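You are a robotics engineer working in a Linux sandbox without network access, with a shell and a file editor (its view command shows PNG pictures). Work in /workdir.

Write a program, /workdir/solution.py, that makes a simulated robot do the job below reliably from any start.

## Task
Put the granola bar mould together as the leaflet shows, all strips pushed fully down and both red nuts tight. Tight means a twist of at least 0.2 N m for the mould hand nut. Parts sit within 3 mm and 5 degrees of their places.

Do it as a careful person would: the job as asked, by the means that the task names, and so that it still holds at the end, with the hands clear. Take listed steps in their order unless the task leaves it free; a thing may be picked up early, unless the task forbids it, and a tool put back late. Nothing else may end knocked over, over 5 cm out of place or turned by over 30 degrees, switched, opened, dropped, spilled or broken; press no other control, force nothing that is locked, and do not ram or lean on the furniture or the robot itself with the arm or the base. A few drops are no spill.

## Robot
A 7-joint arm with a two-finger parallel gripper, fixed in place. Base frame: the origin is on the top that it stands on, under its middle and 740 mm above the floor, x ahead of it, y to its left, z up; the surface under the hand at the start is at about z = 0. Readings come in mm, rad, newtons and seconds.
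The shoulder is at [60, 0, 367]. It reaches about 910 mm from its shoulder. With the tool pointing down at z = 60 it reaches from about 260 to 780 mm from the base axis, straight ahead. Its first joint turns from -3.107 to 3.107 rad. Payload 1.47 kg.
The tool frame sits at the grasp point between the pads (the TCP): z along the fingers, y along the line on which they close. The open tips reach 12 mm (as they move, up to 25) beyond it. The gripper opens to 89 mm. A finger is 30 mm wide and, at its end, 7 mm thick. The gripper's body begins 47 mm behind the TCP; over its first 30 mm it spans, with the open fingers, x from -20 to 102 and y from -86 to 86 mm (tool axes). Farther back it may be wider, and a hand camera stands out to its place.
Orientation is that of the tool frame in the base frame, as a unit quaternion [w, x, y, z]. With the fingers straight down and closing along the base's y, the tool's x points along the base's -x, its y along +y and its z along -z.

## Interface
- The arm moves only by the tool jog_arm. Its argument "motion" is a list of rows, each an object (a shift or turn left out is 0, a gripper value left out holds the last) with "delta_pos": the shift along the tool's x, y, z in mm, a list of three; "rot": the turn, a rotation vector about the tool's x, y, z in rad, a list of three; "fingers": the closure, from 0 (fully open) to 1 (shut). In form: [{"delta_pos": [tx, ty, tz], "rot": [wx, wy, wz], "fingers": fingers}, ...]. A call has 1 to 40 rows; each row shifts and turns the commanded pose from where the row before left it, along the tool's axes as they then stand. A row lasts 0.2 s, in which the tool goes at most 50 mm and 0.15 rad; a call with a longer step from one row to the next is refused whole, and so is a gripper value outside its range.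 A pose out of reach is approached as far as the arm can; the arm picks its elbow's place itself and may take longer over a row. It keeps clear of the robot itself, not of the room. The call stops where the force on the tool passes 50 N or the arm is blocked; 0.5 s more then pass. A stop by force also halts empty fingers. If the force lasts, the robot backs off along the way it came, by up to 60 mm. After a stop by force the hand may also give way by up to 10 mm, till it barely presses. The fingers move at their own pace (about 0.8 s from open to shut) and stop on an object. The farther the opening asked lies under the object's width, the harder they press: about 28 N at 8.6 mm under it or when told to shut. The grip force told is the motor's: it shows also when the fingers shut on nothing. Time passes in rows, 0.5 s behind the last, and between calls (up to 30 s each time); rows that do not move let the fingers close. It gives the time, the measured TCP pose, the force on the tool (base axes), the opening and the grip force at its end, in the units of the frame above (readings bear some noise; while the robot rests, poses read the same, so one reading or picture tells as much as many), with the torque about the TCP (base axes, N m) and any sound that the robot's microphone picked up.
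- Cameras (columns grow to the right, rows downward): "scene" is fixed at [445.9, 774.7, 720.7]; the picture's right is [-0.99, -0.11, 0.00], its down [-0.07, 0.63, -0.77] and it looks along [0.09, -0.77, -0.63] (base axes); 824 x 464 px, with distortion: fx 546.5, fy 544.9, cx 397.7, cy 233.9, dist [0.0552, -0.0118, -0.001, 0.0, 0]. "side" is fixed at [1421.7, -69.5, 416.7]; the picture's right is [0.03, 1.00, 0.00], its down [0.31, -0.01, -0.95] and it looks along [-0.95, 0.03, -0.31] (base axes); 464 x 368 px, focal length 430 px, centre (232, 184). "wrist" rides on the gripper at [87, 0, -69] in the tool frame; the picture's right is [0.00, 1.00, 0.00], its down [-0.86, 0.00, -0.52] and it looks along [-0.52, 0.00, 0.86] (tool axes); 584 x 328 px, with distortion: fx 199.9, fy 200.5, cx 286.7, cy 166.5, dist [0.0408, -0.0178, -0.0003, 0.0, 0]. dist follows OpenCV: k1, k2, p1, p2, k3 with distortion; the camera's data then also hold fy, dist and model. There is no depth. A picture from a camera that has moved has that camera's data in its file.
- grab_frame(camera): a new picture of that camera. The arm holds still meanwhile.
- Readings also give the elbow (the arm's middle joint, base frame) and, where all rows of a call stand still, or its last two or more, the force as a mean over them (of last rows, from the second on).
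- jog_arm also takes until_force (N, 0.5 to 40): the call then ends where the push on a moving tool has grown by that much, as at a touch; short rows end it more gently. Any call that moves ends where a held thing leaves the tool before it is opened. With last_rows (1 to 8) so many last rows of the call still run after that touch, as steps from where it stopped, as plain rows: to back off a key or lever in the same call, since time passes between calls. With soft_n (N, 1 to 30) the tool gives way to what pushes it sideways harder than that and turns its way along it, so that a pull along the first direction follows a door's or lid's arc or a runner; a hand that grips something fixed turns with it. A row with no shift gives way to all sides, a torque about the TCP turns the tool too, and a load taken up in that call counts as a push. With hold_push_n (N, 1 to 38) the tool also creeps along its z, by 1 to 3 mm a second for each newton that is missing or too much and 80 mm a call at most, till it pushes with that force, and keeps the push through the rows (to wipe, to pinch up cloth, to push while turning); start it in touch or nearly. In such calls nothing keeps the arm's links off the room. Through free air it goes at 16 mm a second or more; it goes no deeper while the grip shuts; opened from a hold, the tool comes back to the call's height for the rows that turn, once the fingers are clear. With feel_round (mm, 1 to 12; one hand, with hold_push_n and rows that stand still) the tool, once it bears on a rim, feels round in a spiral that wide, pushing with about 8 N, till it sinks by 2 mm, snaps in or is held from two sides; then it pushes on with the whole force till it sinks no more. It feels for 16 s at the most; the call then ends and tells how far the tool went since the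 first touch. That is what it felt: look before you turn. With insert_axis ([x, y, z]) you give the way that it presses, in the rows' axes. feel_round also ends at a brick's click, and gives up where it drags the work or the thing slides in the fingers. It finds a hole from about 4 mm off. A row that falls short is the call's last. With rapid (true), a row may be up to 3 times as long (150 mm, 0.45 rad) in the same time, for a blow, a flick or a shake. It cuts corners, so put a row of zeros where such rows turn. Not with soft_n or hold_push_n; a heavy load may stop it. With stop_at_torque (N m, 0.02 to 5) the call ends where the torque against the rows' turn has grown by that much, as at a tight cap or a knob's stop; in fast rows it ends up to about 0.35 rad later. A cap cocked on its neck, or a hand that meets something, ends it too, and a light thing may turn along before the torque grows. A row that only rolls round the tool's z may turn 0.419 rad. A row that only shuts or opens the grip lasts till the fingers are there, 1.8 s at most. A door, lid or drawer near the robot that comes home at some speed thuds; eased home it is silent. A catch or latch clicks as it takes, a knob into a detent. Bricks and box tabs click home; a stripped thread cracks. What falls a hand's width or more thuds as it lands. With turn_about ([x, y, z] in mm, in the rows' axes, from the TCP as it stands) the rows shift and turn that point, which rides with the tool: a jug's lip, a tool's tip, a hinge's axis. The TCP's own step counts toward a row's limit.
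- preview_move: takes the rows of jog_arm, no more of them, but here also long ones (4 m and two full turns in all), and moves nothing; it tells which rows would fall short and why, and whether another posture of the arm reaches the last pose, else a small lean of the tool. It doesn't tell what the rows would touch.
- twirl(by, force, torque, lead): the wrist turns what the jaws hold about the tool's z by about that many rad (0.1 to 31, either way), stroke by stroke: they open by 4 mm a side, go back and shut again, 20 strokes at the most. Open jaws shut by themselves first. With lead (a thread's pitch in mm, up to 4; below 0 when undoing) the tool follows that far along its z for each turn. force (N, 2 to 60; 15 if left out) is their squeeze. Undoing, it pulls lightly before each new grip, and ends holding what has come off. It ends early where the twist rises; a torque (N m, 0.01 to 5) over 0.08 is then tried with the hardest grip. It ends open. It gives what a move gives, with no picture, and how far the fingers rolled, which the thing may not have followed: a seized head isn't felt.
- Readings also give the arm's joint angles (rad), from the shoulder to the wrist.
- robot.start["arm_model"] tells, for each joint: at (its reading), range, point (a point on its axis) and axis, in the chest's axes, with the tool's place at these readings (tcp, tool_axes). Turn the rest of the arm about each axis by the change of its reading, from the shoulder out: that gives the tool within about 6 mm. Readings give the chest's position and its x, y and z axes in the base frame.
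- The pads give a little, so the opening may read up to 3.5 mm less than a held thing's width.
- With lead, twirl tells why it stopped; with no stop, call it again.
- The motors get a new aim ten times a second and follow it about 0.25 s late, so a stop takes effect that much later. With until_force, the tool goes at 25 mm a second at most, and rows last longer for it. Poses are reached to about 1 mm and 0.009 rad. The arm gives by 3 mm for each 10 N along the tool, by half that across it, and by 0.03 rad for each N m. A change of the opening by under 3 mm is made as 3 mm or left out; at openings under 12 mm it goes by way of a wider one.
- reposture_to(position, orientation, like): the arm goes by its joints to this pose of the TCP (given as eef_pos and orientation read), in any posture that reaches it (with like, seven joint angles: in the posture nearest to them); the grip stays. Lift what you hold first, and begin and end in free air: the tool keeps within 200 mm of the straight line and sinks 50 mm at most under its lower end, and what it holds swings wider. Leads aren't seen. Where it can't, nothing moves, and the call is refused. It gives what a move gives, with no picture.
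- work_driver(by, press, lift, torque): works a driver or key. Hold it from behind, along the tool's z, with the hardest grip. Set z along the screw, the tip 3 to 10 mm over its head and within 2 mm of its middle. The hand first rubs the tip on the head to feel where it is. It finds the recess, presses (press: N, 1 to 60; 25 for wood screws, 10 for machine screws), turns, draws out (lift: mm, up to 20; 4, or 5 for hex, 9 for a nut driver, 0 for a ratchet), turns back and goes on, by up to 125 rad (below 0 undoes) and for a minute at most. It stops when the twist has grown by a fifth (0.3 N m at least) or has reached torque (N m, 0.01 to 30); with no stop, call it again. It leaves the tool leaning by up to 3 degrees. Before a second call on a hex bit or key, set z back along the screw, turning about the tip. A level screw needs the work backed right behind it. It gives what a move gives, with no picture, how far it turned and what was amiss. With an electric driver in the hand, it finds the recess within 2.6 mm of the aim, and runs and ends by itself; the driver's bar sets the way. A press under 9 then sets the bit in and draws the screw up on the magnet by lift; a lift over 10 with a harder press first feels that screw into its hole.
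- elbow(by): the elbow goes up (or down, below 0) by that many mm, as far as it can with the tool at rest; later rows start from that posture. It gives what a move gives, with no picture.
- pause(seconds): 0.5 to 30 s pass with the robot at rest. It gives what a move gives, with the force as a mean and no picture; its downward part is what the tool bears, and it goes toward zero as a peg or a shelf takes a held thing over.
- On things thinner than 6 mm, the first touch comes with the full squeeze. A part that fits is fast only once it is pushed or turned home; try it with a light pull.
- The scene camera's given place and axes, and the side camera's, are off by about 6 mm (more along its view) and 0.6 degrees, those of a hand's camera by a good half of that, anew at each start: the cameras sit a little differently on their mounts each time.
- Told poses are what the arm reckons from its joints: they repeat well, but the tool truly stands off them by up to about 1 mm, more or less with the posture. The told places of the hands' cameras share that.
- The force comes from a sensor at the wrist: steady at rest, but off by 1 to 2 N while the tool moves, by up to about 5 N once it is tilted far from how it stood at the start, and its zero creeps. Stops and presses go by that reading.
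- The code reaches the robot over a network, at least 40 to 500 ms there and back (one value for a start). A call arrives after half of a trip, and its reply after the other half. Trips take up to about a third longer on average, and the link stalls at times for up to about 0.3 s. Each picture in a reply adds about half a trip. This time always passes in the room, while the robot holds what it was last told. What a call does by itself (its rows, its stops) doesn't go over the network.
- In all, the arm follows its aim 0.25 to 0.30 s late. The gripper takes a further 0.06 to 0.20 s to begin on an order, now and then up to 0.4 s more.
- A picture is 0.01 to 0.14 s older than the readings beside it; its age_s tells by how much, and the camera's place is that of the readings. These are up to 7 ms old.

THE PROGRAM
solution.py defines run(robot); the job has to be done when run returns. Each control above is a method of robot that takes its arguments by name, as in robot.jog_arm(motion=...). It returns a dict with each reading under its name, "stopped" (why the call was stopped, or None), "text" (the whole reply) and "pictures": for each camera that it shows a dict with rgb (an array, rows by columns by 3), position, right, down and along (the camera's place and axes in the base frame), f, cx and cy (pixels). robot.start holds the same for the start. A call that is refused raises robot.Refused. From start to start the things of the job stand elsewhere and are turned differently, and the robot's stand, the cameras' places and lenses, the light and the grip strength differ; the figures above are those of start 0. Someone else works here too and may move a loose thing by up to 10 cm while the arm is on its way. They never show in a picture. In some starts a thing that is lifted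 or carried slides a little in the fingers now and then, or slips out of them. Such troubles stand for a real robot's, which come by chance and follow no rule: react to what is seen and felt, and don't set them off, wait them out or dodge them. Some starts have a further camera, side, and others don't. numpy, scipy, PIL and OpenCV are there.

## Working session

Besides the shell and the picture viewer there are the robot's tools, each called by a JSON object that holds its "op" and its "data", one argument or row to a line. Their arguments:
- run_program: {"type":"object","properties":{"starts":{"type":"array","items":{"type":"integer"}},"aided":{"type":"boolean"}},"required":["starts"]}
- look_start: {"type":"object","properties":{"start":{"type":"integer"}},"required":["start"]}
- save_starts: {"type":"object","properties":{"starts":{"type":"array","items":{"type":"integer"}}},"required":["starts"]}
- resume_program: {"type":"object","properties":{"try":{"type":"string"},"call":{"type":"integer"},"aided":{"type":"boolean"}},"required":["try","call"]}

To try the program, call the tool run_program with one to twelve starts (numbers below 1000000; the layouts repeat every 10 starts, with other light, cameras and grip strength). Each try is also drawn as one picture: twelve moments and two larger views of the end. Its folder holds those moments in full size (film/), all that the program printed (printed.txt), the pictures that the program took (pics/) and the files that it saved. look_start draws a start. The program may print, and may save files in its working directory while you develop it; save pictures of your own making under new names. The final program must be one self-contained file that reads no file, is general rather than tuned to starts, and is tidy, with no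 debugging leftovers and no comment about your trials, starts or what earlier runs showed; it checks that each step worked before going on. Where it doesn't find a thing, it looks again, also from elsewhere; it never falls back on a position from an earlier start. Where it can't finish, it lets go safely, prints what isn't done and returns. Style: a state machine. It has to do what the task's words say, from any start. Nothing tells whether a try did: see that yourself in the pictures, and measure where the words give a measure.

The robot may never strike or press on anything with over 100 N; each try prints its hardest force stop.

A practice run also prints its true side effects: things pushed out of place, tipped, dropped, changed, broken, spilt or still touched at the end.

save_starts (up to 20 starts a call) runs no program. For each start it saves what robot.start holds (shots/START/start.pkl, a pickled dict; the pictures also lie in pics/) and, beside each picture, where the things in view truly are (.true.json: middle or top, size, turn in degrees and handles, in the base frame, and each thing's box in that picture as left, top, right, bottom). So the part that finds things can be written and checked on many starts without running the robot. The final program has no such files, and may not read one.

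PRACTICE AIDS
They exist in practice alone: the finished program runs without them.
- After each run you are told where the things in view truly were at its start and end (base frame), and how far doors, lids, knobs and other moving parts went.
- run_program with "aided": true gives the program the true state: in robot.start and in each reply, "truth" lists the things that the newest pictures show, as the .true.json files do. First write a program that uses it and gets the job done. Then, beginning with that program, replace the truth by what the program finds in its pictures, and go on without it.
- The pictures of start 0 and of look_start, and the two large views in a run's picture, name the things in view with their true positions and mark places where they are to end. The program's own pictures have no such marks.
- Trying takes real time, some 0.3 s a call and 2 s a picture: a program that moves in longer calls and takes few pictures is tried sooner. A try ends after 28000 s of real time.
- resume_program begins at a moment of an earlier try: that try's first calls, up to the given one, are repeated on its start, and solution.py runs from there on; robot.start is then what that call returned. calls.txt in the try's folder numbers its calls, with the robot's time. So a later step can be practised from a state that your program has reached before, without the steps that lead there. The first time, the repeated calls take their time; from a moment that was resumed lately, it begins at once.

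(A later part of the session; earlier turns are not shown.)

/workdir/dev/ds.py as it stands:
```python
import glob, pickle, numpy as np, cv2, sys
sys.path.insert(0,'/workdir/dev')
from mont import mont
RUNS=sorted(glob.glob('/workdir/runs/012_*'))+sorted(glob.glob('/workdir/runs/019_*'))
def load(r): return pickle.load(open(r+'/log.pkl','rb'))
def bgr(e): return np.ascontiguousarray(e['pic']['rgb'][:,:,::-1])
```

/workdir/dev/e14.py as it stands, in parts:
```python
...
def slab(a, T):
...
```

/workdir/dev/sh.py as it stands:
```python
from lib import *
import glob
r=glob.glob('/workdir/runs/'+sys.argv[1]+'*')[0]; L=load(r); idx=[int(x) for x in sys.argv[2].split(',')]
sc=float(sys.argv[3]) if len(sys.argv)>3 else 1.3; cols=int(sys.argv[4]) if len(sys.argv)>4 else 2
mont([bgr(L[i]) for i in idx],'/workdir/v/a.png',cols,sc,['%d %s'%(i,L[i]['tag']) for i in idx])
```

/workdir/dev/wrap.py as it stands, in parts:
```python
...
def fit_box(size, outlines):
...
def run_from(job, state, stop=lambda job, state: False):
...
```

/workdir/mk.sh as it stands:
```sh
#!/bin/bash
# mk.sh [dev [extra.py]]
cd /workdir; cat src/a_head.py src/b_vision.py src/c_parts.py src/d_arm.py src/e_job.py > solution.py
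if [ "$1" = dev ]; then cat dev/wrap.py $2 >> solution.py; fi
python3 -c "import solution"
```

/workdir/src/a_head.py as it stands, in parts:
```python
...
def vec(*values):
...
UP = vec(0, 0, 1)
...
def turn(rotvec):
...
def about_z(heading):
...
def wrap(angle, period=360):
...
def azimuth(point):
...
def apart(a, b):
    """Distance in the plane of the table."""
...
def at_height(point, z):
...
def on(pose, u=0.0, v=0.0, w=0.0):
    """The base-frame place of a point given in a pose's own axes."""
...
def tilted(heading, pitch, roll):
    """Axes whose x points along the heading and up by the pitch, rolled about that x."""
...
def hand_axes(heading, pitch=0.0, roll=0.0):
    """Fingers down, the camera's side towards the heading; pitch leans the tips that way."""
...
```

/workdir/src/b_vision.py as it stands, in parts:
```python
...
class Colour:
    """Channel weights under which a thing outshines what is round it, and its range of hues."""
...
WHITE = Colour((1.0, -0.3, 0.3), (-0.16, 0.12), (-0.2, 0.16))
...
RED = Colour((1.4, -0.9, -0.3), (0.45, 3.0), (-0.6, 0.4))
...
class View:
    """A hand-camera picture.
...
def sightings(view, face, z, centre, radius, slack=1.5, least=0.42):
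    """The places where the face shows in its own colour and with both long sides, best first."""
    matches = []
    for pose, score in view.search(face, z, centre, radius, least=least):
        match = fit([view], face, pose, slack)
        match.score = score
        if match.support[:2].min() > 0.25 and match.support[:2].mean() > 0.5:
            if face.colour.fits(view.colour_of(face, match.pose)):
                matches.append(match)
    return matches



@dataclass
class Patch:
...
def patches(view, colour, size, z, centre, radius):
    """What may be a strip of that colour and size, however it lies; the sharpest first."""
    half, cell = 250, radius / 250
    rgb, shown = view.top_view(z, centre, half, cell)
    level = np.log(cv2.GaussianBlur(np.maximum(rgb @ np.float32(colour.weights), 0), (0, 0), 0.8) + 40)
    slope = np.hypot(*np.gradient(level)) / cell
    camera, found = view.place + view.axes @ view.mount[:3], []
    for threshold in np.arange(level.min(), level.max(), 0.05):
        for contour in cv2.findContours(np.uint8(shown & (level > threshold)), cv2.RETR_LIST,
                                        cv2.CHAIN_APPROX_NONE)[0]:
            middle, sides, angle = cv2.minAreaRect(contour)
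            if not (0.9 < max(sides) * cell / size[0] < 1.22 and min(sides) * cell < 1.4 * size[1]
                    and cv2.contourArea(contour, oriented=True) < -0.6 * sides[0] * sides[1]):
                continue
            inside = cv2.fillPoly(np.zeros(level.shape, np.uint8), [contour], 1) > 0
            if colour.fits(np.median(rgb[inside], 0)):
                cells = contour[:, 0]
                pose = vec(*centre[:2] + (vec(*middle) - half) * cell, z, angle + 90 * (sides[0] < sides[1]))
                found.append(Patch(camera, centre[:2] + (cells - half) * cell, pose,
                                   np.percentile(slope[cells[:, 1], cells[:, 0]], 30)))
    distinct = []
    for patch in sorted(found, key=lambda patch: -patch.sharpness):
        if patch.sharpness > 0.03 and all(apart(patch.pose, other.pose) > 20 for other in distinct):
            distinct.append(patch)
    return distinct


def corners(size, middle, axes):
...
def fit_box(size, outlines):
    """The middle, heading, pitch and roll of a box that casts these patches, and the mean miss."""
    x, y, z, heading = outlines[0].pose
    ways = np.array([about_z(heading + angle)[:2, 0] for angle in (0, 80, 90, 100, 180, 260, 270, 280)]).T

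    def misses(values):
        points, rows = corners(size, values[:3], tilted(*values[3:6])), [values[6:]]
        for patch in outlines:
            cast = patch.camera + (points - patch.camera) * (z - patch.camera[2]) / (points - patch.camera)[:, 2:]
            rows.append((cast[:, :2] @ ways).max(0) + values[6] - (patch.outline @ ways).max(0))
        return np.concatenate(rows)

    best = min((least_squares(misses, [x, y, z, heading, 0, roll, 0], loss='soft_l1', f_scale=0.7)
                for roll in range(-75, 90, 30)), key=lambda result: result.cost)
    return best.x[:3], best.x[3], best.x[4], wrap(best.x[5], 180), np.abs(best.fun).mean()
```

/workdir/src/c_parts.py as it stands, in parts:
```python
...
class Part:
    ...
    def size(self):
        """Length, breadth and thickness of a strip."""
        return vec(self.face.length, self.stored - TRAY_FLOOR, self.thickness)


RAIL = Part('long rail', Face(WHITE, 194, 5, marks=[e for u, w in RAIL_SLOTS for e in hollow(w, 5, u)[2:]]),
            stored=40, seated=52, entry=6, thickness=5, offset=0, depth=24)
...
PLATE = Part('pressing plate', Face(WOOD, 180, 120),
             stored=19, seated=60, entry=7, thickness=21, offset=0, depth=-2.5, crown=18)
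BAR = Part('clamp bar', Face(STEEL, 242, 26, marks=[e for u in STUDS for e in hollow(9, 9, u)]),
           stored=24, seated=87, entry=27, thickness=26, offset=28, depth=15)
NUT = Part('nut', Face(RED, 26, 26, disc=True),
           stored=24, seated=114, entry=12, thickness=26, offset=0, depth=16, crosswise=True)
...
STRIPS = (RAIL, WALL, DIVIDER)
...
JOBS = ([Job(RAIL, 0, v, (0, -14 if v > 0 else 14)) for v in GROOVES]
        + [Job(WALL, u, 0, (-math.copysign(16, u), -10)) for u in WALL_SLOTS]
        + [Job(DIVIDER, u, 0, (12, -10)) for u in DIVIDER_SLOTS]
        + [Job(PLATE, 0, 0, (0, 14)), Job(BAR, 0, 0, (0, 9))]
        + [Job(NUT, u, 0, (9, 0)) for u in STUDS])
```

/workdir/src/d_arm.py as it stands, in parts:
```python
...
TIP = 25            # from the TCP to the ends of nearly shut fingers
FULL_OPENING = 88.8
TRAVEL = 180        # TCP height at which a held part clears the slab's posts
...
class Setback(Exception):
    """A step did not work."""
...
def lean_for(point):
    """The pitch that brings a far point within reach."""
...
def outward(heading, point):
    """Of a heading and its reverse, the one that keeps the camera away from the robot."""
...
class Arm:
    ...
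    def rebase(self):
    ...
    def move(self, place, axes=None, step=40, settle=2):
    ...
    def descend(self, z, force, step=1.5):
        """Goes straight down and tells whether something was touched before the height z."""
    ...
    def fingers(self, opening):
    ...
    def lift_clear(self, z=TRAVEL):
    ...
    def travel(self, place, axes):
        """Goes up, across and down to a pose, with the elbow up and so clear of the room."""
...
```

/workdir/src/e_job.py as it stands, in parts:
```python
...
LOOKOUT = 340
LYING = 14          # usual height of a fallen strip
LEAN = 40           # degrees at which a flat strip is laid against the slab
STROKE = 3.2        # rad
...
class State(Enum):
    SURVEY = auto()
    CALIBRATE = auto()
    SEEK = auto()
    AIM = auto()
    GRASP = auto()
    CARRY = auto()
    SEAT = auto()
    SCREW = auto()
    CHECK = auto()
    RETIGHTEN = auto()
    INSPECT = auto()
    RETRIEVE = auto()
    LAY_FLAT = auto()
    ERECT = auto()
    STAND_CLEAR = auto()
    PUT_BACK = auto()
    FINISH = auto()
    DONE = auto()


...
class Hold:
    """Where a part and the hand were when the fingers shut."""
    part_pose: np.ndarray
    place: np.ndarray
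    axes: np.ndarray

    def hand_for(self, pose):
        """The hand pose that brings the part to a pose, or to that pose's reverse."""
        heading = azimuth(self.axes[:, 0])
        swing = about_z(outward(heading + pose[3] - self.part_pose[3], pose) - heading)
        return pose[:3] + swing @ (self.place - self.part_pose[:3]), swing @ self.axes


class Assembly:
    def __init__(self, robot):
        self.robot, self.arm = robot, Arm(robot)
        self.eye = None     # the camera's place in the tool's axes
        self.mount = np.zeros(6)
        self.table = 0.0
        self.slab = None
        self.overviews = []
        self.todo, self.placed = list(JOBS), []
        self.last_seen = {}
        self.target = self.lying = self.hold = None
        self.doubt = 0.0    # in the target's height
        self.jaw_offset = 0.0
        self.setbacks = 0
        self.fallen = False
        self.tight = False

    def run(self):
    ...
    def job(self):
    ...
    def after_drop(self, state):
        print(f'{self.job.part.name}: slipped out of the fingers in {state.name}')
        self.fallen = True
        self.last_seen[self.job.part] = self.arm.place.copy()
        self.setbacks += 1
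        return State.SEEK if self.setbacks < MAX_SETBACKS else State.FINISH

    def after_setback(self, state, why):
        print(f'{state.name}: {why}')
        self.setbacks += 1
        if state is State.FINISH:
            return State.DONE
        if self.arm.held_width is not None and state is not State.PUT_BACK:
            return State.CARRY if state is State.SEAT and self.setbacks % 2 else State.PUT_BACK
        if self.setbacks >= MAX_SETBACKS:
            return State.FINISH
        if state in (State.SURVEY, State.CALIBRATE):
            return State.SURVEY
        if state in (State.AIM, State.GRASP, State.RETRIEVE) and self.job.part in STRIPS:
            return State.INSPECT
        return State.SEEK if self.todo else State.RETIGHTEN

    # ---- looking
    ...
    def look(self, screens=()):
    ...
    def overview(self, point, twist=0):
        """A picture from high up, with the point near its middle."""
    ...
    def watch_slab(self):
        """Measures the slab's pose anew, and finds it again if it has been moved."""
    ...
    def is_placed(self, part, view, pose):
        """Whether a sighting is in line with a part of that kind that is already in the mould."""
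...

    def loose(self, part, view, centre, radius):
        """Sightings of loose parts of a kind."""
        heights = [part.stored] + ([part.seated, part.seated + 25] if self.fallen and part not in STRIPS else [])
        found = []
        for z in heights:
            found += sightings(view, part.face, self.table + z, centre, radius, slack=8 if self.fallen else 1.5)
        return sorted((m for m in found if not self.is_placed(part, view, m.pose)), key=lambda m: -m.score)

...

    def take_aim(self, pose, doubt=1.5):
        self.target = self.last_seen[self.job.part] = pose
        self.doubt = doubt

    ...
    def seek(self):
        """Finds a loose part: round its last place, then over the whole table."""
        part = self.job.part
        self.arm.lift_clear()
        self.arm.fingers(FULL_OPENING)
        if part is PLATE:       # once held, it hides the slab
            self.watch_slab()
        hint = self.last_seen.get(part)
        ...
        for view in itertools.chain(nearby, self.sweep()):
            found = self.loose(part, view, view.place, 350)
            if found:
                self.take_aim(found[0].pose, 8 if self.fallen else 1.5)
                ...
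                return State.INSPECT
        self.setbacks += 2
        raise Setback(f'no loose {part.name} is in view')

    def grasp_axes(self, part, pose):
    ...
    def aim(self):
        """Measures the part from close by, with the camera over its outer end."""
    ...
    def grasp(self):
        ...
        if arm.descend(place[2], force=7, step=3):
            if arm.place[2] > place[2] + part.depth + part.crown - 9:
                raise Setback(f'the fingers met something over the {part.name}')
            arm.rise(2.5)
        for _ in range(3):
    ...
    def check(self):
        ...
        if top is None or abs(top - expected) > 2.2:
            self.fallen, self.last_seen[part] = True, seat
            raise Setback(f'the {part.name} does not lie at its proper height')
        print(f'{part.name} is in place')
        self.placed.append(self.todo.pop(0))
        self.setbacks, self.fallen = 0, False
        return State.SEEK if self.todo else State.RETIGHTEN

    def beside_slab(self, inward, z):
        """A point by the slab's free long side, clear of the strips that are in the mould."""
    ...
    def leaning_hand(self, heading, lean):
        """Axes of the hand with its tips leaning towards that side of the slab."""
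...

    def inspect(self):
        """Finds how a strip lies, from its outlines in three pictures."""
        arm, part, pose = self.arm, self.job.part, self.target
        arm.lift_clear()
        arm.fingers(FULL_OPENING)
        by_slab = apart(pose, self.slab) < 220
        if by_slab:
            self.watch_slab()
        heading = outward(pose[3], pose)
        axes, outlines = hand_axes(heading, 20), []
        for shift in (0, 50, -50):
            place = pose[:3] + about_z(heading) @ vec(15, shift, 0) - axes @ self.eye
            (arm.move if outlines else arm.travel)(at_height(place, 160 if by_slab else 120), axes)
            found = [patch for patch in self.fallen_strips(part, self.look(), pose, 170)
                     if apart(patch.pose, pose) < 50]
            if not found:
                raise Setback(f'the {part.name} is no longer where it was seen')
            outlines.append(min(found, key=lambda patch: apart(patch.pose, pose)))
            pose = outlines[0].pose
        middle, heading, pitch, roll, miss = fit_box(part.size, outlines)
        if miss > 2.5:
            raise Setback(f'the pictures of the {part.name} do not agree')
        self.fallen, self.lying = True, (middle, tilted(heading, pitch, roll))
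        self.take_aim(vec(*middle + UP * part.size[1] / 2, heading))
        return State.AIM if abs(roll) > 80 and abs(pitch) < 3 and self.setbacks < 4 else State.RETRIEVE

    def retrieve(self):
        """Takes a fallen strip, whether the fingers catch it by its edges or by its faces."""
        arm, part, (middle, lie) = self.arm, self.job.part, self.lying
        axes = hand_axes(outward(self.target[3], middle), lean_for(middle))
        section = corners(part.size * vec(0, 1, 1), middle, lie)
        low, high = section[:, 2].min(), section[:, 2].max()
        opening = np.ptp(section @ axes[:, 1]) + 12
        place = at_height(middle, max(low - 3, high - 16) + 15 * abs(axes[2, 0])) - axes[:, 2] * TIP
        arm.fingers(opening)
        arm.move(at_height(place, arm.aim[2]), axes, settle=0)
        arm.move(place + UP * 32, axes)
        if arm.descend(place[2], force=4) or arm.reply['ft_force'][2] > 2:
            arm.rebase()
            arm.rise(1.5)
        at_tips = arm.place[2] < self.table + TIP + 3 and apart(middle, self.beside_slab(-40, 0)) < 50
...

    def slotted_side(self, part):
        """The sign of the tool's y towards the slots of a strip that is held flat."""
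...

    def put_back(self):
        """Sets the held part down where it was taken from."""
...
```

```bash
cd /workdir/dev; cat > t8.py <<'EOF'
from lib import *
import glob
W={'white':(1,-.3,.3),'marble':(2.2,-1.7,.5),'m2':(1.6,-1.5,.9),'m3':(2,-2.5,1.5)}
for run,idx in (('029_start42',(20,21,22)),('029_start44',(20,21,22)),('029_start40',(20,21,22,25,28,31,32,33,35,36,37)),('029_start41',(16,19,20,23,25))):
    L=load('/workdir/runs/'+run)
    for i in idx:
        e=L[i]; v=View(e['pic'], e.get('mount',np.zeros(6))); o=[]
        c={'029_start42':(596,-411),'029_start44':(599,-349),'029_start40':(583,-327) if i<33 else (560,20),'029_start41':(553,-127)}[run]
        for k,w in W.items():
            P=patches(v,Colour(w,WHITE.red,WHITE.blue),RAIL.size,14,*((v.place,420) if e['tag']=='SEEK' else (vec(*c,0),170)))
            o.append(k+str([(np.round(p.pose[[0,1,3]]).astype(int).tolist(),round(float(p.sharpness),2)) for p in P if apart(p.pose,c)<45]))
        print(run[-2:],i,e['tag'],' '.join(o))
EOF
python3 t8.py; python3 sh.py 029_start44 21,22
```

```text
42 20 SEEK white[([597, -409, 133], 0.07)] marble[([597, -409, 133], 0.09)] m2[([597, -409, 133], 0.08)] m3[([597, -409, 133], 0.09)]
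42 21 INSPECT white[([596, -412, 133], 0.19)] marble[([596, -412, 133], 0.21)] m2[([596, -412, 133], 0.21)] m3[([596, -412, 133], 0.23)]
42 22 INSPECT white[] marble[] m2[] m3[]
44 20 SEEK white[([599, -350, 124], 0.1)] marble[([599, -349, 124], 0.11)] m2[([599, -349, 124], 0.1)] m3[([599, -349, 124], 0.11)]
44 21 INSPECT white[([598, -348, 124], 0.21)] marble[([598, -348, 124], 0.25)] m2[([598, -348, 124], 0.24)] m3[([598, -348, 124], 0.23)]
44 22 INSPECT white[] marble[] m2[] m3[]
40 20 SEEK white[([584, -327, 129], 0.14)] marble[([584, -327, 129], 0.14)] m2[([584, -327, 129], 0.13)] m3[([584, -327, 129], 0.13)]
40 21 INSPECT white[([583, -327, 129], 0.3)] marble[([583, -327, 129], 0.31)] m2[([584, -327, 129], 0.3)] m3[([584, -327, 129], 0.29)]
40 22 INSPECT white[] marble[([583, -329, 129], 0.32)] m2[([583, -329, 129], 0.27)] m3[([588, -334, 129], 0.26)]
40 25 INSPECT white[] marble[([588, -335, 129], 0.32)] m2[] m3[]
40 28 INSPECT white[] marble[] m2[] m3[]
40 31 INSPECT white[([586, -331, 129], 0.3)] marble[([583, -328, 129], 0.32)] m2[([590, -336, 129], 0.33)] m3[([590, -337, 129], 0.32)]
40 32 INSPECT white[([584, -327, 129], 0.34)] marble[([584, -327, 129], 0.35)] m2[([584, -327, 129], 0.34)] m3[([584, -327, 129], 0.33)]
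40 33 SEEK white[([560, 20, 124], 0.05)] marble[([560, 20, 124], 0.07)] m2[([560, 20, 123], 0.06)] m3[([560, 20, 123], 0.07)]
40 35 INSPECT white[([561, 20, 123], 0.14)] marble[([561, 20, 123], 0.16)] m2[([561, 20, 123], 0.15)] m3[([561, 20, 123], 0.17)]
40 36 INSPECT white[([562, 21, 123], 0.13)] marble[([562, 21, 123], 0.15)] m2[([562, 21, 123], 0.15)] m3[([562, 21, 123], 0.16)]
40 37 INSPECT white[([559, 19, 123], 0.12)] marble[([559, 19, 123], 0.14)] m2[([559, 18, 123], 0.13)] m3[([559, 18, 124], 0.15)]
41 16 SEEK white[] marble[] m2[] m3[]
41 19 CARRY white[] marble[] m2[] m3[]
41 20 SEEK white[] marble[] m2[] m3[]
41 23 CARRY white[] marble[] m2[] m3[]
41 25 SEEK white[] marble[] m2[] m3[]
```

View /workdir/v/a.png

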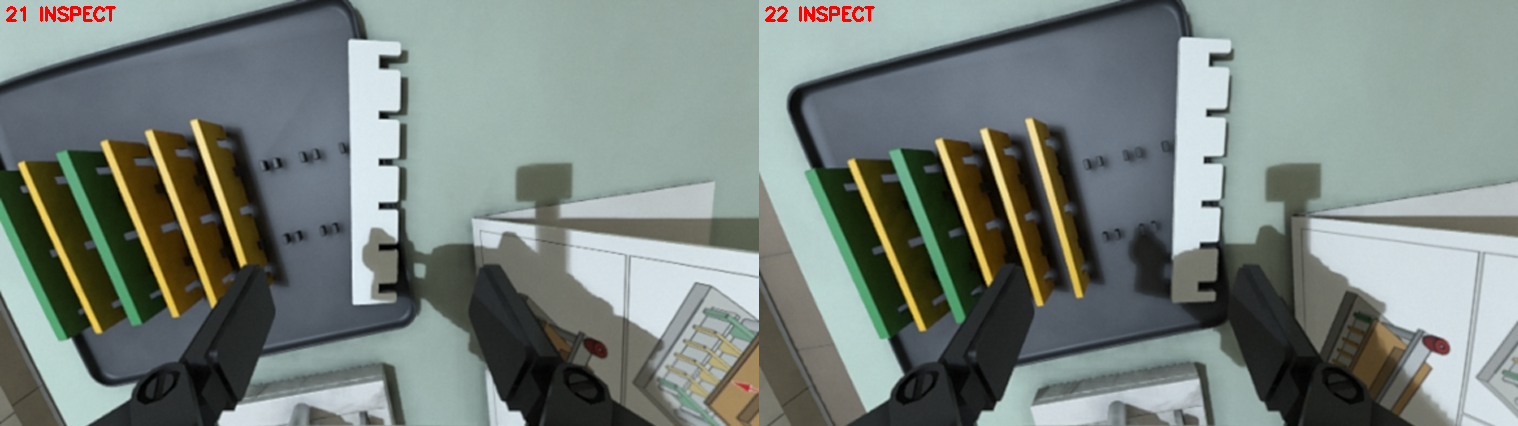

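```bash
cd /workdir; rm -rf src_v3; cp -r src src_v3; python3 - <<'EOF'
import re
def sub(f, a, b, n=1):
    s=open(f).read(); assert s.count(a)>=1, (f,a); assert n!=1 or s.count(a)==1, (f,a,s.count(a)); open(f,'w').write(s.replace(a,b))
B='src/b_vision.py'; E='src/e_job.py'; C='src/c_parts.py'
sub(B,'''    return matches



@dataclass''','''    return matches


@dataclass''')
sub(B,'''"""What may be a strip of that colour and size, however it lies; the sharpest first."""''','''"""What may be a part of that colour and size, however it lies; the sharpest first."""''')
sub(B,'''            if not (0.9 < max(sides) * cell / size[0] < 1.22 and min(sides) * cell < 1.4 * size[1]
''','''            if not (0.9 * size[0] < max(sides) * cell < 1.1 * size[0] + 15 and min(sides) * cell < size[1] + 15
''')
sub(B,'''    pose: np.ndarray
    sharpness: float

''','''    pose: np.ndarray
    sharpness: float

    def squatness(self):
        """How much wider than long the patch is, and the heading of its broad end."""
        moments = cv2.moments(np.float32(self.outline - self.pose[:2]))
        spread, ways = np.linalg.eigh([[moments['mu20'], moments['mu11']], [moments['mu11'], moments['mu02']]])
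        x, y = ways[:, 0]
        skew = np.dot([moments[key] for key in ('mu30', 'mu21', 'mu12', 'mu03')],
                      [x ** 3, 3 * x * x * y, 3 * x * y * y, y ** 3])
        return math.sqrt(spread[1] / spread[0]), azimuth(-np.sign(skew) * ways[:, 0])

''')
sub(B,'''cast these patches, and the mean miss."""''','''cast these patches, and the mean miss."""''',0) if False else None
sub(B,'''loss='soft_l1', f_scale=0.7)''','''loss='cauchy', f_scale=1.0)''')
sub(B,'''wrap(best.x[5], 180), np.abs(best.fun).mean()''','''wrap(best.x[5], 180), np.minimum(np.abs(best.fun), 5).mean()''')
sub(C,'''        """Length, breadth and thickness of a strip."""''','''        """Length, height and thickness of a strip or a nut."""''')

sub(E,'''    STAND_CLEAR = auto()
''','''    STAND_CLEAR = auto()
    STUDY_NUT = auto()
    TIP_NUT = auto()
''')
sub(E,'''        self.fallen = False
        self.tight = False
''','''        self.upset = set()  # kinds of part that may no longer stand as they were stored
        self.tight = False
''')
sub(E,'''        self.fallen = True
        self.last_seen[self.job.part] = self.arm.place.copy()
''','''        self.upset.add(self.job.part)
        self.last_seen[self.job.part] = self.arm.place.copy()
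''')
sub(E,'''        if state in (State.AIM, State.GRASP, State.RETRIEVE) and self.job.part in STRIPS:
            return State.INSPECT
        return State.SEEK if self.todo else State.RETIGHTEN
''','''        if not self.todo:
            return State.RETIGHTEN
        if self.setbacks > 1 or state in (State.SCREW, State.CHECK):
            self.upset.add(self.job.part)
        if state in (State.AIM, State.GRASP, State.RETRIEVE) and self.job.part in STRIPS:
            return State.INSPECT
        return State.SEEK
''')
s=open(E).read()
a=s.index('    def loose(self'); b=s.index('    def take_aim')
s=s[:a]+'''    def standing(self, part, view):
        """Poses of the loose parts of a kind that stand upright, each with the doubt in its height."""
        heights, doubt = [part.stored], 1.5
        if part in self.upset and part not in STRIPS:
            heights, doubt = [] if part is NUT else [part.stored, part.seated, part.seated + 25], 8
        found = [match for z in heights
                 for match in sightings(view, part.face, self.table + z, view.place, 350, doubt)
                 if not self.is_placed(part, view, match.pose)]
        return [(match.pose, doubt) for match in sorted(found, key=lambda match: -match.score)]

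    def fallen(self, part, view, centre, radius):
        """Patches of the loose strips or nuts, however they lie."""
        if part in (PLATE, BAR):
            return []
        found = patches(view, part.face.colour, part.size, self.table + LYING, centre, radius)
        return [patch for patch in found if not self.is_placed(part, view, patch.pose)]

    def patch_from(self, camera, axes, rise):
        """The target's patch, if it shows, with the camera over a point and as low as is safe."""
        part, pose = self.job.part, self.target
        z = rise + (160 if apart(pose, self.slab) < 220 else 120)
        self.arm.travel(at_height(camera - axes @ self.eye, z), axes)
        found = self.fallen(part, self.look(), pose, part.face.length / 2 + 80)
        found = [patch for patch in found if apart(patch.pose, pose) < 50]
        return min(found, key=lambda patch: apart(patch.pose, pose), default=None)

'''+s[b:]
a=s.index('            found = self.loose(part, view'); b=s.index('        self.setbacks += 2')
s=s[:a]+'''            standing = self.standing(part, view)
            if not standing:
                self.upset.add(part)
            fallen = self.fallen(part, view, view.place, 420) if part in self.upset else []
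            in_the_way = [patch for patch in fallen if apart(patch.pose, self.slab) < 190]
            if standing and not in_the_way:
                self.take_aim(*standing[0])
                return State.AIM
            if fallen:
                self.take_aim((in_the_way or fallen)[0].pose)
                return State.STUDY_NUT if part is NUT else State.INSPECT
'''+s[b:]
a=s.index('    def inspect(self'); b=s.index('    def slotted_side')
s=s[:a]+'''    def inspect(self):
        """Finds how a strip lies, from its outlines in several pictures; shadows may spoil some."""
        part, pose = self.job.part, self.target
        self.arm.lift_clear()
        self.arm.fingers(FULL_OPENING)
        if apart(pose, self.slab) < 220:
            self.watch_slab()
        heading, behind = outward(pose[3], pose), about_z(self.slab[3])[:, 1]
        outlines = []
        for shift, rise in ((0, 0), (50, 0), (-50, 0), (-85, 50), (85, 50), (0, 50), (120, 100), (-120, 100)):
            camera = pose[:3] + about_z(heading) @ vec(15, shift, 0)
            camera -= behind * max((camera - self.slab[:3]) @ behind - CLEAR_BEHIND, 0)
            patch = self.patch_from(camera, hand_axes(heading, 20), rise + 15 * (self.setbacks % 3))
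            outlines += [patch] if patch else []
            if len(outlines) == 4:
                break
        if len(outlines) < 3:
            raise Setback(f'the {part.name} is no longer where it was seen')
        middle, heading, pitch, roll, miss = fit_box(part.size, outlines)
        if miss > 2:
            raise Setback(f'the pictures of the {part.name} do not agree')
        self.upset.add(part)
        self.lying = middle, tilted(heading, pitch, roll)
        self.take_aim(vec(*middle + UP * part.size[1] / 2, heading))
        return State.AIM if abs(roll) > 80 and abs(pitch) < 3 and self.setbacks < 4 else State.RETRIEVE

    def straddle(self, middle, lie):
        """Lowers the open fingers round a fallen strip, feeling along it for a place with room."""
        arm, size = self.arm, self.job.part.size
        axes = hand_axes(outward(self.target[3], middle), lean_for(middle))
        section = corners(size * vec(0, 1, 1), vec(0, 0, 0), lie)
        top = section[:, 2].max()
        depth, end = min(2 * top + 3, 16), size[0] / 2 - 4
        arm.fingers(np.ptp(section @ axes[:, 1]) + 12)
        tries = [(0, 0), (0, 4), (0, -4), (-end, 0), (end, 0), (-end / 2, 0), (end / 2, 0)]
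        first = 3 * (self.setbacks // 3) % len(tries)
        for along, across in tries[first:] + tries[:first]:
            tips = middle + lie[:, 0] * along + axes[:, 1] * across + UP * (top + 15 * abs(axes[2, 0]))
            level = tips - axes[:, 2] * TIP
            arm.move(at_height(level, arm.aim[2]), axes, settle=0)
            arm.move(level + UP * 28, axes)
            if arm.descend(level[2] - depth, force=4) or arm.reply['ft_force'][2] > 2:
                arm.rebase()
                arm.rise(1.5)
            if arm.place[2] < level[2] - 1:
                return along
            arm.rise(level[2] + 35 - arm.aim[2])
        raise Setback(f'the fingers find no room beside the {self.job.part.name}')

    def retrieve(self):
        """Takes a fallen strip, whether the fingers catch it by its edges or by its faces."""
        arm, part, (middle, lie) = self.arm, self.job.part, self.lying
        along = self.straddle(middle, lie)
        opening = arm.width
        at_tips = arm.place[2] < self.table + TIP + 3 and apart(middle, self.beside_slab(-40, 0)) < 50
        arm.fingers(0)
        if not part.thickness - 2 < arm.width < part.size[1] + 2.5:
            arm.fingers(opening)
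            raise Setback(f'the fingers did not shut on the {part.name}')
        self.hold, arm.held_width = Hold(self.target, arm.place.copy(), arm.axes.copy()), arm.width
        arm.rise(22)
        return State.ERECT if at_tips and not along and arm.width > part.size[1] - 2 else State.LAY_FLAT

    def lay_flat(self):
        """Lets the strip sink flat on the table, from where the very tips can take it by its edges."""
        arm, part, hold = self.arm, self.job.part, self.hold
        heading = outward(self.slab[3], self.slab)
        axes, spot = self.leaning_hand(heading, 25), self.beside_slab(-40, 0)
        tips = hold.place + hold.axes[:, 2] * TIP
        along = (tips - hold.part_pose[:3]) @ about_z(azimuth(hold.axes[:, 0]))[:, 0]
        arm.travel(spot + axes[:, 0] * along - axes[:, 2] * TIP + UP * 50, axes)
        arm.descend(spot[2] + TIP - 5, force=4, step=2)
        arm.rise(4)
        arm.fingers(part.size[1] + 8)
        arm.rise(30, step=6)
        self.take_aim(vec(*spot + UP * LYING, heading))
        return State.INSPECT

'''+s[b:]
a=s.index('    def put_back(self')
s=s[:a]+'''    def straddle_nut(self, heading, pitch):
        """Lowers the open fingers round the nut till they touch what it lies on."""
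        arm, axes = self.arm, hand_axes(heading, pitch)
        place = self.target[:3] - axes @ vec(-3, 0, TIP - 6)
        arm.fingers(NUT.thickness + 16)
        arm.travel(at_height(place, TRAVEL if apart(place, self.slab) < 200 else 100), axes)
        if not arm.descend(self.table + TIP - 4, force=4, step=2):
            raise Setback('the fingers found nothing under the nut')
        arm.rise(1.5)

    def study_nut(self):
        """Sees whether a fallen nut lies on its side; if not, feels whether its knob is on top."""
        arm = self.arm
        arm.lift_clear()
        arm.fingers(FULL_OPENING)
        for rise in (50, 15 * (self.setbacks % 3)):
            patch = self.patch_from(self.target[:3], hand_axes(azimuth(self.target), 20), rise)
            if not patch:
                raise Setback('the nut is no longer where it was seen')
            self.take_aim(patch.pose)
        squatness, self.target[3] = patch.squatness()
        print('  squat', squatness, self.target)
        if squatness > 1.1:
            return State.TIP_NUT
        self.target[3] = azimuth(self.grasp_axes(NUT, self.target)[:, 0])
        self.straddle_nut(self.target[3], 0)
        top = arm.aim[2] - TIP - 1.5 + NUT.size[1]
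        arm.rise(13)
        arm.fingers(0)
        width = arm.width
        arm.fingers(NUT.thickness + 16)
        arm.rise(25)
        if width < 10:
            raise Setback('the fingers did not shut on the nut')
        if width < NUT.thickness - 3:
            return State.TIP_NUT
        self.target[2] = top
        return State.GRASP

    def tip_nut(self):
        """Turns the nut's far end up by nearly a quarter turn, and sets it down where it once stood."""
        arm, spot = self.arm, self.hold.part_pose
        self.straddle_nut(self.target[3], -20)
        arm.fingers(0)
        if abs(arm.width - NUT.thickness) > 3:
            arm.fingers(NUT.thickness + 16)
            raise Setback('the fingers did not shut on the nut')
        arm.held_width = arm.width
        arm.rise(22)
        axes = hand_axes(azimuth(spot) + math.copysign(90, wrap(azimuth(spot) - azimuth(self.slab))), 55)
        arm.travel(at_height(spot, spot[2] + 20) - axes @ vec(-3, 0, TIP - 6), axes)
        arm.descend(self.table, force=3)
        arm.rise(1)
        arm.fingers(NUT.thickness + 10)
        arm.rise(40, step=8)
        self.take_aim(spot.copy())
        return State.STUDY_NUT

'''+s[a:]
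open(E,'w').write(s)
sub(E,'''            self.fallen, self.last_seen[part] = True, seat
''','''            self.last_seen[part] = seat
''')
sub(E,'''        self.setbacks, self.fallen = 0, False
''','''        self.setbacks = 0
''')
sub(E,'''LYING = 14          # usual height of a fallen strip
''','''LYING = 14          # usual height of a fallen part
CLEAR_BEHIND = 110  # how far from the slab's middle the hand may go towards the leaflet
''')
sub(E,'''part.depth + part.crown - 9:
                raise Setback(f'the fingers met something over the {part.name}')
            arm.rise(2.5)''','''part.depth + part.crown - 6:
                raise Setback(f'the fingers met something over the {part.name}')
            arm.rise(2)''')
EOF
grep -n "self.fallen\b" src/e_job.py; cat > dev/x4.py <<'EOF'
# practice only: repeated forced drops of plate, bar and nut
def dev_main(job):
    arm = job.arm; rng = np.random.default_rng(int(abs(job.robot.start['eef_pos'][0] * 1000)))
    run_from(job, State.SURVEY, lambda job, state: state is State.SEEK)
    for k, heights in PLAN:
        job.todo = JOBS[k:]
        for z in heights + (None,):
            job.setbacks = 3
            done = []
            run_from(job, State.SEEK, lambda job, state: (state is State.CARRY and not done.append(1)) or state is State.FINISH)
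            if not done: print('NOT RECOVERED', job.job.part.name); break
            if z is None:
                if k < 11: arm.travel(vec(330, 330, 120) if k == 9 and 0 else on(job.slab, 0, -130 if k == 10 else 0, 150), hand_axes(job.slab[3] + 180)); arm.descend(20, force=5, step=4)
                else: arm.descend(20, force=4)
                arm.fingers(arm.width + 12); arm.lift_clear(); break
            arm.lift_clear(z); w = arm.held_width; arm.held_width = None
            t = 0.25 if k == 11 else 0.05
            arm.move(arm.aim, arm.aim_axes @ turn([rng.uniform(-t, t), rng.uniform(-t, t), 0]), settle=0)
            arm.fingers(w + 10); arm.rise(25); job.upset.add(job.job.part); job.last_seen[job.job.part] = arm.place.copy()
            arm.fingers(88); job.overview(arm.place)
            print('DROP', z, [(t.get('centre'), t.get('yaw'), t.get('tilt')) for t in job.robot.log[-1]['truth'] if ('nut', 'clamp', 'plate')[11 - k] in t['name']])
PLAN = ((9, (100, 180)), (10, (100, 180, 180)), (11, (80, 80, 80, 80)))
EOF
sed -i 's/st.name in (.AIM., .GRASP., .INSPECT.)/st.name in ("AIM", "GRASP", "INSPECT", "STUDY_NUT", "TIP_NUT")/' dev/wrap.py; ./mk.sh dev dev/x4.py
cd dev; cat > t9.py <<'EOF'
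from lib import *
for run,idx in (('030_start20',(9,10,14,16,17,18,19,20,22)),('030_start22',range(9,32))):
    L=load('/workdir/runs/'+run)
    for i in idx:
        e=L[i]; v=View(e['pic'], e.get('mount',np.zeros(6)))
        if e['tag']=='GRASP' and e['w']<50: continue
        T=[t for t in e['truth'] if 'nut' in t['name']]
        if e['tag']=='AIM':
            if not T: continue
            t=min(T,key=lambda t:apart(t['centre'],v.place)); P=patches(v,RED,NUT.size,14,vec(*t['centre']),93); T=[t]
        else: P=patches(v,RED,NUT.size,14,v.place,420)
        print(run[-2:],i,e['tag'],[(np.round(p.pose[:2]).astype(int).tolist(),round(float(p.sharpness),2),np.round(p.squatness(),2).tolist()) for p in P],'|',[(t['centre'],t['yaw'],t['tilt']) for t in T])
EOF
python3 t9.py
```

```text
199:        found = self.fallen(part, self.look(), pose, part.face.length / 2 + 80)
276:            fallen = self.fallen(part, view, view.place, 420) if part in self.upset else []
20 9 SEEK [([334, 296], 0.19, [1.03, 60.49]), ([405, 237], 0.18, [1.02, 87.55])] | [([404.0, 239.0, 14.0], 140.0, 0), ([335.0, 296.0, 14.0], 140.0, 0)]
20 10 AIM [([333, 295], 0.62, [1.0, -1.53])] | [([335.0, 296.0, 14.0], 140.0, 0)]
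20 14 AIM [([403, 234], 0.64, [1.01, -0.6])] | [([404.0, 235.0, 14.0], 140.0, 0)]
20 16 GRASP [([237, 282], 0.15, [1.13, 62.12]), ([114, 410], 0.09, [1.36, 72.75])] | [([116.0, 407.0, 13.0], -170.0, 90), ([241.0, 283.0, 17.0], 122.0, 90)]
20 17 SEEK [([237, 282], 0.15, [1.14, -121.7]), ([115, 410], 0.09, [1.41, 71.13])] | [([116.0, 407.0, 13.0], -170.0, 90), ([241.0, 283.0, 17.0], 122.0, 90)]
20 18 AIM [([239, 282], 0.52, [1.24, -147.44])] | [([241.0, 283.0, 17.0], 122.0, 90)]
20 19 SEEK [([240, 282], 0.15, [1.22, -145.61]), ([116, 408], 0.1, [1.23, 70.59])] | [([116.0, 407.0, 13.0], -170.0, 90), ([241.0, 283.0, 17.0], 122.0, 90)]
20 20 AIM [([241, 283], 0.41, [1.25, -147.29])] | [([241.0, 283.0, 17.0], 122.0, 90)]
20 22 AIM [([241, 282], 0.53, [1.25, -146.22])] | [([241.0, 283.0, 17.0], 122.0, 90)]
22 9 SEEK [([412, 182], 0.19, [1.01, -166.55]), ([363, 259], 0.19, [1.04, 61.42])] | [([412.0, 181.0, 14.0], 123.0, 0), ([363.0, 257.0, 14.0], 123.0, 0)]
22 10 AIM [([362, 256], 0.58, [1.0, -13.11])] | [([363.0, 257.0, 14.0], 123.0, 0)]
22 12 GRASP [([323, 293], 0.19, [1.02, 63.79]), ([414, 180], 0.19, [1.02, 24.03])] | [([412.0, 181.0, 14.0], 123.0, 0), ([323.0, 292.0, 14.0], -119.0, 0)]
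22 13 SEEK [([323, 293], 0.18, [1.02, 77.31]), ([414, 180], 0.18, [1.02, -149.0])] | [([412.0, 181.0, 14.0], 123.0, 0), ([323.0, 292.0, 14.0], -119.0, 0)]
22 14 AIM [([322, 292], 0.54, [1.0, -0.25])] | [([323.0, 292.0, 14.0], -119.0, 0)]
22 16 GRASP [([323, 293], 0.18, [1.01, -136.69]), ([414, 180], 0.17, [1.05, -136.36])] | [([412.0, 181.0, 14.0], 123.0, 0), ([322.0, 293.0, 14.0], -110.0, 0)]
22 17 SEEK [([323, 293], 0.19, [1.01, 101.65]), ([414, 180], 0.18, [1.04, 51.42])] | [([412.0, 181.0, 14.0], 123.0, 0), ([322.0, 293.0, 14.0], -110.0, 0)]
22 18 AIM [([322, 293], 0.56, [1.01, 6.02])] | [([322.0, 293.0, 14.0], -110.0, 0)]
22 20 GRASP [([414, 180], 0.18, [1.08, -149.1]), ([298, 221], 0.06, [1.12, -36.81])] | [([412.0, 181.0, 14.0], 123.0, 0), ([296.0, 224.0, 29.0], 12.0, 180)]
22 21 SEEK [([415, 181], 0.18, [1.05, 26.11]), ([297, 221], 0.06, [1.11, 155.16])] | [([412.0, 181.0, 14.0], 123.0, 0), ([296.0, 224.0, 29.0], 12.0, 180)]
22 22 AIM [([412, 181], 0.58, [1.0, 178.78])] | [([412.0, 181.0, 14.0], 123.0, 0)]
22 24 GRASP [([293, 225], 0.07, [1.15, -93.04])] | [([902.0, 884.0, -727.0], -7.0, 90), ([296.0, 224.0, 29.0], 12.0, 180)]
22 25 SEEK [([293, 226], 0.06, [1.13, -94.53])] | [([902.0, 884.0, -727.0], -7.0, 90), ([296.0, 224.0, 29.0], 12.0, 180)]
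22 26 AIM [([297, 223], 0.23, [1.12, 175.92])] | [([296.0, 224.0, 29.0], 12.0, 180)]
22 27 SEEK [([298, 223], 0.07, [1.02, -69.87])] | [([902.0, 884.0, -727.0], -7.0, 90), ([296.0, 224.0, 29.0], 12.0, 180)]
22 28 AIM [([297, 224], 0.21, [1.12, 178.22])] | [([296.0, 224.0, 29.0], 12.0, 180)]
22 29 SEEK [([298, 223], 0.06, [1.04, -73.91])] | [([902.0, 884.0, -727.0], -7.0, 90), ([296.0, 224.0, 29.0], 12.0, 180)]
22 30 AIM [([299, 223], 0.23, [1.14, 175.62])] | [([296.0, 224.0, 29.0], 12.0, 180)]
22 31 SEEK [([296, 226], 0.06, [1.03, 53.49])] | [([902.0, 884.0, -727.0], -7.0, 90), ([296.0, 224.0, 29.0], 12.0, 180)]
```

```bash
cd /workdir; sed -i 's/if squatness > 1.1:/if squatness > 1.18:/' src/e_job.py; ./mk.sh dev dev/x4.py
```

```text
(no output)
```

{"op": "run_program", "data": {
  "starts": [20,22,24],
  "aided": true
}}

```text
start 20: the program ran to its end; ended at 798 s after 499 calls; force stops 0; side effects: mould plate was dropped, not set down; mould bridge was dropped, not set down; picture: runs/031_start20/film.png
truly, at the start (base frame, mm): end wall middle [779.0, -174.0, 19.0], turned 132.0 degrees; bar divider middle [756.0, -195.0, 19.0], turned 132.0 degrees; end wall middle [733.0, -216.0, 19.0], turned 132.0 degrees; bar divider middle [710.0, -236.0, 19.0], turned 132.0 degrees; bar divider middle [687.0, -257.0, 19.0], turned 132.0 degrees; bar divider middle [664.0, -278.0, 19.0], turned 132.0 degrees; long rail middle [641.0, -299.0, 22.0], turned 132.0 degrees; long rail middle [618.0, -319.0, 22.0], turned 132.0 degrees; long rail middle [595.0, -340.0, 22.0], turned 132.0 degrees; pressing plate middle [307.0, 192.0, 21.0], turned 140.0 degrees; clamp bar middle [225.0, 117.0, 20.0], turned 140.0 degrees; mould hand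 nut middle [404.0, 239.0, 14.0], turned 140.0 degrees; mould hand nut middle [335.0, 296.0, 14.0], turned 140.0 degrees; bar mould slab middle [463.0, -74.0, 53.0], turned 135.0 degrees; bar mould fittings tray middle [283.0, 186.0, 8.0], turned 140.0 degrees; bar mould leaflet middle [283.0, -246.0, 133.0], turned 137.0 degrees
truly, at the end (base frame, mm): end wall middle [779.0, -174.0, 19.0], turned 132.0 degrees; bar divider middle [756.0, -195.0, 19.0], turned 132.0 degrees; end wall middle [733.0, -216.0, 19.0], turned 132.0 degrees; bar divider middle [710.0, -236.0, 19.0], turned 132.0 degrees; bar divider middle [687.0, -257.0, 19.0], turned 132.0 degrees; bar divider middle [664.0, -278.0, 19.0], turned 132.0 degrees; long rail middle [641.0, -299.0, 22.0], turned 132.0 degrees; long rail middle [618.0, -319.0, 22.0], turned 132.0 degrees; long rail middle [595.0, -340.0, 22.0], turned 132.0 degrees; pressing plate middle [464.0, -75.0, 39.0], turned 135.0 degrees; clamp bar middle [282.0, 140.0, 12.0], turned 141.0 degrees; mould hand nut middle [416.0, 209.0, 14.0], turned -114.0 degrees; mould hand nut middle [444.0, 230.0, 14.0], turned -54.0 degrees; bar mould fittings tray middle [285.0, 187.0, 8.0], turned 141.0 degrees; bar mould slab middle [463.0, -74.0, 53.0], turned 135.0 degrees
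DROP 100 [([305.0, 192.0, 21.0], 140.0, 0)]
DROP 180 [([300.0, 190.0, 21.0], 139.0, 0)]
DROP 100 [([289.0, 150.0, 12.0], 145.0, 2)]
DROP 180 [([286.0, 145.0, 12.0], 146.0, 2)]
DROP 180 [([280.0, 139.0, 12.0], 140.0, 2)]
GRASP: the fingers met something over the clamp bar
GRASP: the fingers met something over the clamp bar
GRASP: the fingers met something over the clamp bar
GRASP: the fingers met something over the clamp bar
GRASP: the fingers met something over the clamp bar
NOT RECOVERED clamp bar
DROP 80 [([405.0, 225.0, 14.0], 123.0, 0), ([413.0, 250.0, 17.0], -112.0, 90)]
DROP 80 [([353.0, 214.0, 17.0], -65.0, 90), ([410.0, 252.0, 17.0], -116.0, 90)]
DROP 80 [([384.0, 169.0, 17.0], -80.0, 90), ([408.0, 256.0, 17.0], -118.0, 90)]
DROP 80 [([384.0, 168.0, 17.0], -80.0, 90), ([440.0, 227.0, 14.0], -56.0, 180)]
STUDY_NUT: the fingers did not shut on the nut

start 22: the program ran to its end; ended at 303 s after 188 calls; force stops 0; side effects: mould plate was dropped, not set down; mould bridge was dropped, not set down; picture: runs/031_start22/film.png
truly, at the start (base frame, mm): end wall middle [769.0, -154.0, 19.0], turned 140.0 degrees; bar divider middle [749.0, -178.0, 19.0], turned 140.0 degrees; end wall middle [729.0, -201.0, 19.0], turned 140.0 degrees; bar divider middle [708.0, -225.0, 19.0], turned 140.0 degrees; bar divider middle [688.0, -249.0, 19.0], turned 140.0 degrees; bar divider middle [668.0, -272.0, 19.0], turned 140.0 degrees; long rail middle [648.0, -296.0, 22.0], turned 140.0 degrees; long rail middle [628.0, -319.0, 22.0], turned 140.0 degrees; long rail middle [608.0, -343.0, 22.0], turned 140.0 degrees; pressing plate middle [306.0, 165.0, 21.0], turned 123.0 degrees; clamp bar middle [205.0, 118.0, 20.0], turned 123.0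 degrees; mould hand nut middle [412.0, 181.0, 14.0], turned 123.0 degrees; mould hand nut middle [363.0, 257.0, 14.0], turned 123.0 degrees; bar mould fittings tray middle [281.0, 167.0, 8.0], turned 123.0 degrees
truly, at the end (base frame, mm): end wall middle [769.0, -154.0, 19.0], turned 140.0 degrees; bar divider middle [749.0, -178.0, 19.0], turned 140.0 degrees; end wall middle [729.0, -201.0, 19.0], turned 140.0 degrees; bar divider middle [708.0, -225.0, 19.0], turned 140.0 degrees; bar divider middle [688.0, -249.0, 19.0], turned 140.0 degrees; bar divider middle [668.0, -272.0, 19.0], turned 140.0 degrees; long rail middle [648.0, -296.0, 22.0], turned 140.0 degrees; long rail middle [628.0, -319.0, 22.0], turned 140.0 degrees; long rail middle [608.0, -343.0, 22.0], turned 140.0 degrees; pressing plate middle [465.0, -73.0, 39.0], turned 135.0 degrees; clamp bar middle [533.0, 31.0, 4.0], turned -46.0 degrees; mould hand nut middle [412.0, 181.0, 14.0], turned 123.0 degrees; mould hand nut middle [363.0, 257.0, 14.0], turned 123.0 degrees; bar mould slab middle [463.0, -74.0, 53.0], turned 135.0 degrees; bar mould parts tray middle [688.0, -249.0, 7.0], turned 140.0 degrees; bar mould fittings tray middle [281.0, 167.0, 8.0], turned 123.0 degrees
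DROP 100 [([306.0, 167.0, 21.0], 123.0, 0)]
DROP 180 [([309.0, 162.0, 21.0], 124.0, 0)]
DROP 100 [([267.0, 152.0, 8.0], 118.0, 0)]
DROP 180 [([265.0, 154.0, 8.0], 110.0, 0)]
DROP 180 [([265.0, 153.0, 8.0], 111.0, 0)]
Traceback (most recent call last):
<run_path>.Dropped

start 24: the program ran to its end; ended at 670 s after 409 calls; force stops 0; side effects: mould plate was dropped, not set down; mould bridge was dropped, not set down; picture: runs/031_start24/film.png
truly, at the start (base frame, mm): end wall middle [779.0, -160.0, 19.0], turned 137.0 degrees; bar divider middle [758.0, -183.0, 19.0], turned 137.0 degrees; end wall middle [736.0, -205.0, 19.0], turned 137.0 degrees; bar divider middle [715.0, -228.0, 19.0], turned 137.0 degrees; bar divider middle [694.0, -250.0, 19.0], turned 137.0 degrees; bar divider middle [673.0, -273.0, 19.0], turned 137.0 degrees; long rail middle [651.0, -296.0, 22.0], turned 137.0 degrees; long rail middle [630.0, -318.0, 22.0], turned 137.0 degrees; long rail middle [609.0, -341.0, 22.0], turned 137.0 degrees; pressing plate middle [303.0, 154.0, 21.0], turned 137.0 degrees; clamp bar middle [216.0, 85.0, 20.0], turned 137.0 degrees; mould hand nut middle [403.0, 195.0, 14.0], turned 137.0 degrees; mould hand nut middle [337.0, 257.0, 14.0], turned 137.0 degrees; bar mould fittings tray middle [278.0, 150.0, 8.0], turned 137.0 degrees
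truly, at the end (base frame, mm): end wall middle [779.0, -160.0, 19.0], turned 137.0 degrees; bar divider middle [758.0, -183.0, 19.0], turned 137.0 degrees; end wall middle [736.0, -205.0, 19.0], turned 137.0 degrees; bar divider middle [715.0, -228.0, 19.0], turned 137.0 degrees; bar divider middle [694.0, -250.0, 19.0], turned 137.0 degrees; bar divider middle [673.0, -273.0, 19.0], turned 137.0 degrees; long rail middle [651.0, -296.0, 22.0], turned 137.0 degrees; long rail middle [630.0, -318.0, 22.0], turned 137.0 degrees; long rail middle [609.0, -341.0, 22.0], turned 137.0 degrees; pressing plate middle [464.0, -73.0, 39.0], turned 135.0 degrees; clamp bar middle [535.0, 40.0, 4.0], turned 135.0 degrees; mould hand nut middle [346.0, 240.0, 17.0], turned -134.0 degrees; mould hand nut middle [283.0, 209.0, 14.0], turned 86.0 degrees; bar mould fittings tray middle [277.0, 154.0, 8.0], turned 138.0 degrees; bar mould slab middle [463.0, -74.0, 53.0], turned 135.0 degrees
DROP 100 [([302.0, 155.0, 21.0], 137.0, 0)]
DROP 180 [([307.0, 151.0, 21.0], 138.0, 0)]
DROP 100 [([286.0, 115.0, 12.0], 141.0, 2)]
DROP 180 [([280.0, 109.0, 12.0], 135.0, 2)]
DROP 180 [([347.0, 135.0, 18.0], 133.0, 5)]
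DROP 80 [([398.0, 196.0, 14.0], 137.0, 0), ([329.0, 251.0, 14.0], 128.0, 0)]
DROP 80 [([398.0, 196.0, 14.0], 137.0, 0), ([282.0, 206.0, 14.0], 85.0, 180)]
STUDY_NUT: the fingers did not shut on the nut
DROP 80 [([344.0, 237.0, 17.0], 149.0, 58), ([282.0, 206.0, 14.0], 85.0, 180)]
GRASP: the fingers did not shut on the nut
TIP_NUT: the fingers did not shut on the nut
STUDY_NUT: the arm fell short of its aim (stopped in row 4: the arm was blocked (forearm on something outside); the commanded pose is now the measured one)
STUDY_NUT: the arm fell short of its aim (out of reach)
STUDY_NUT: the arm fell short of its aim (out of reach)
NOT RECOVERED nut
```

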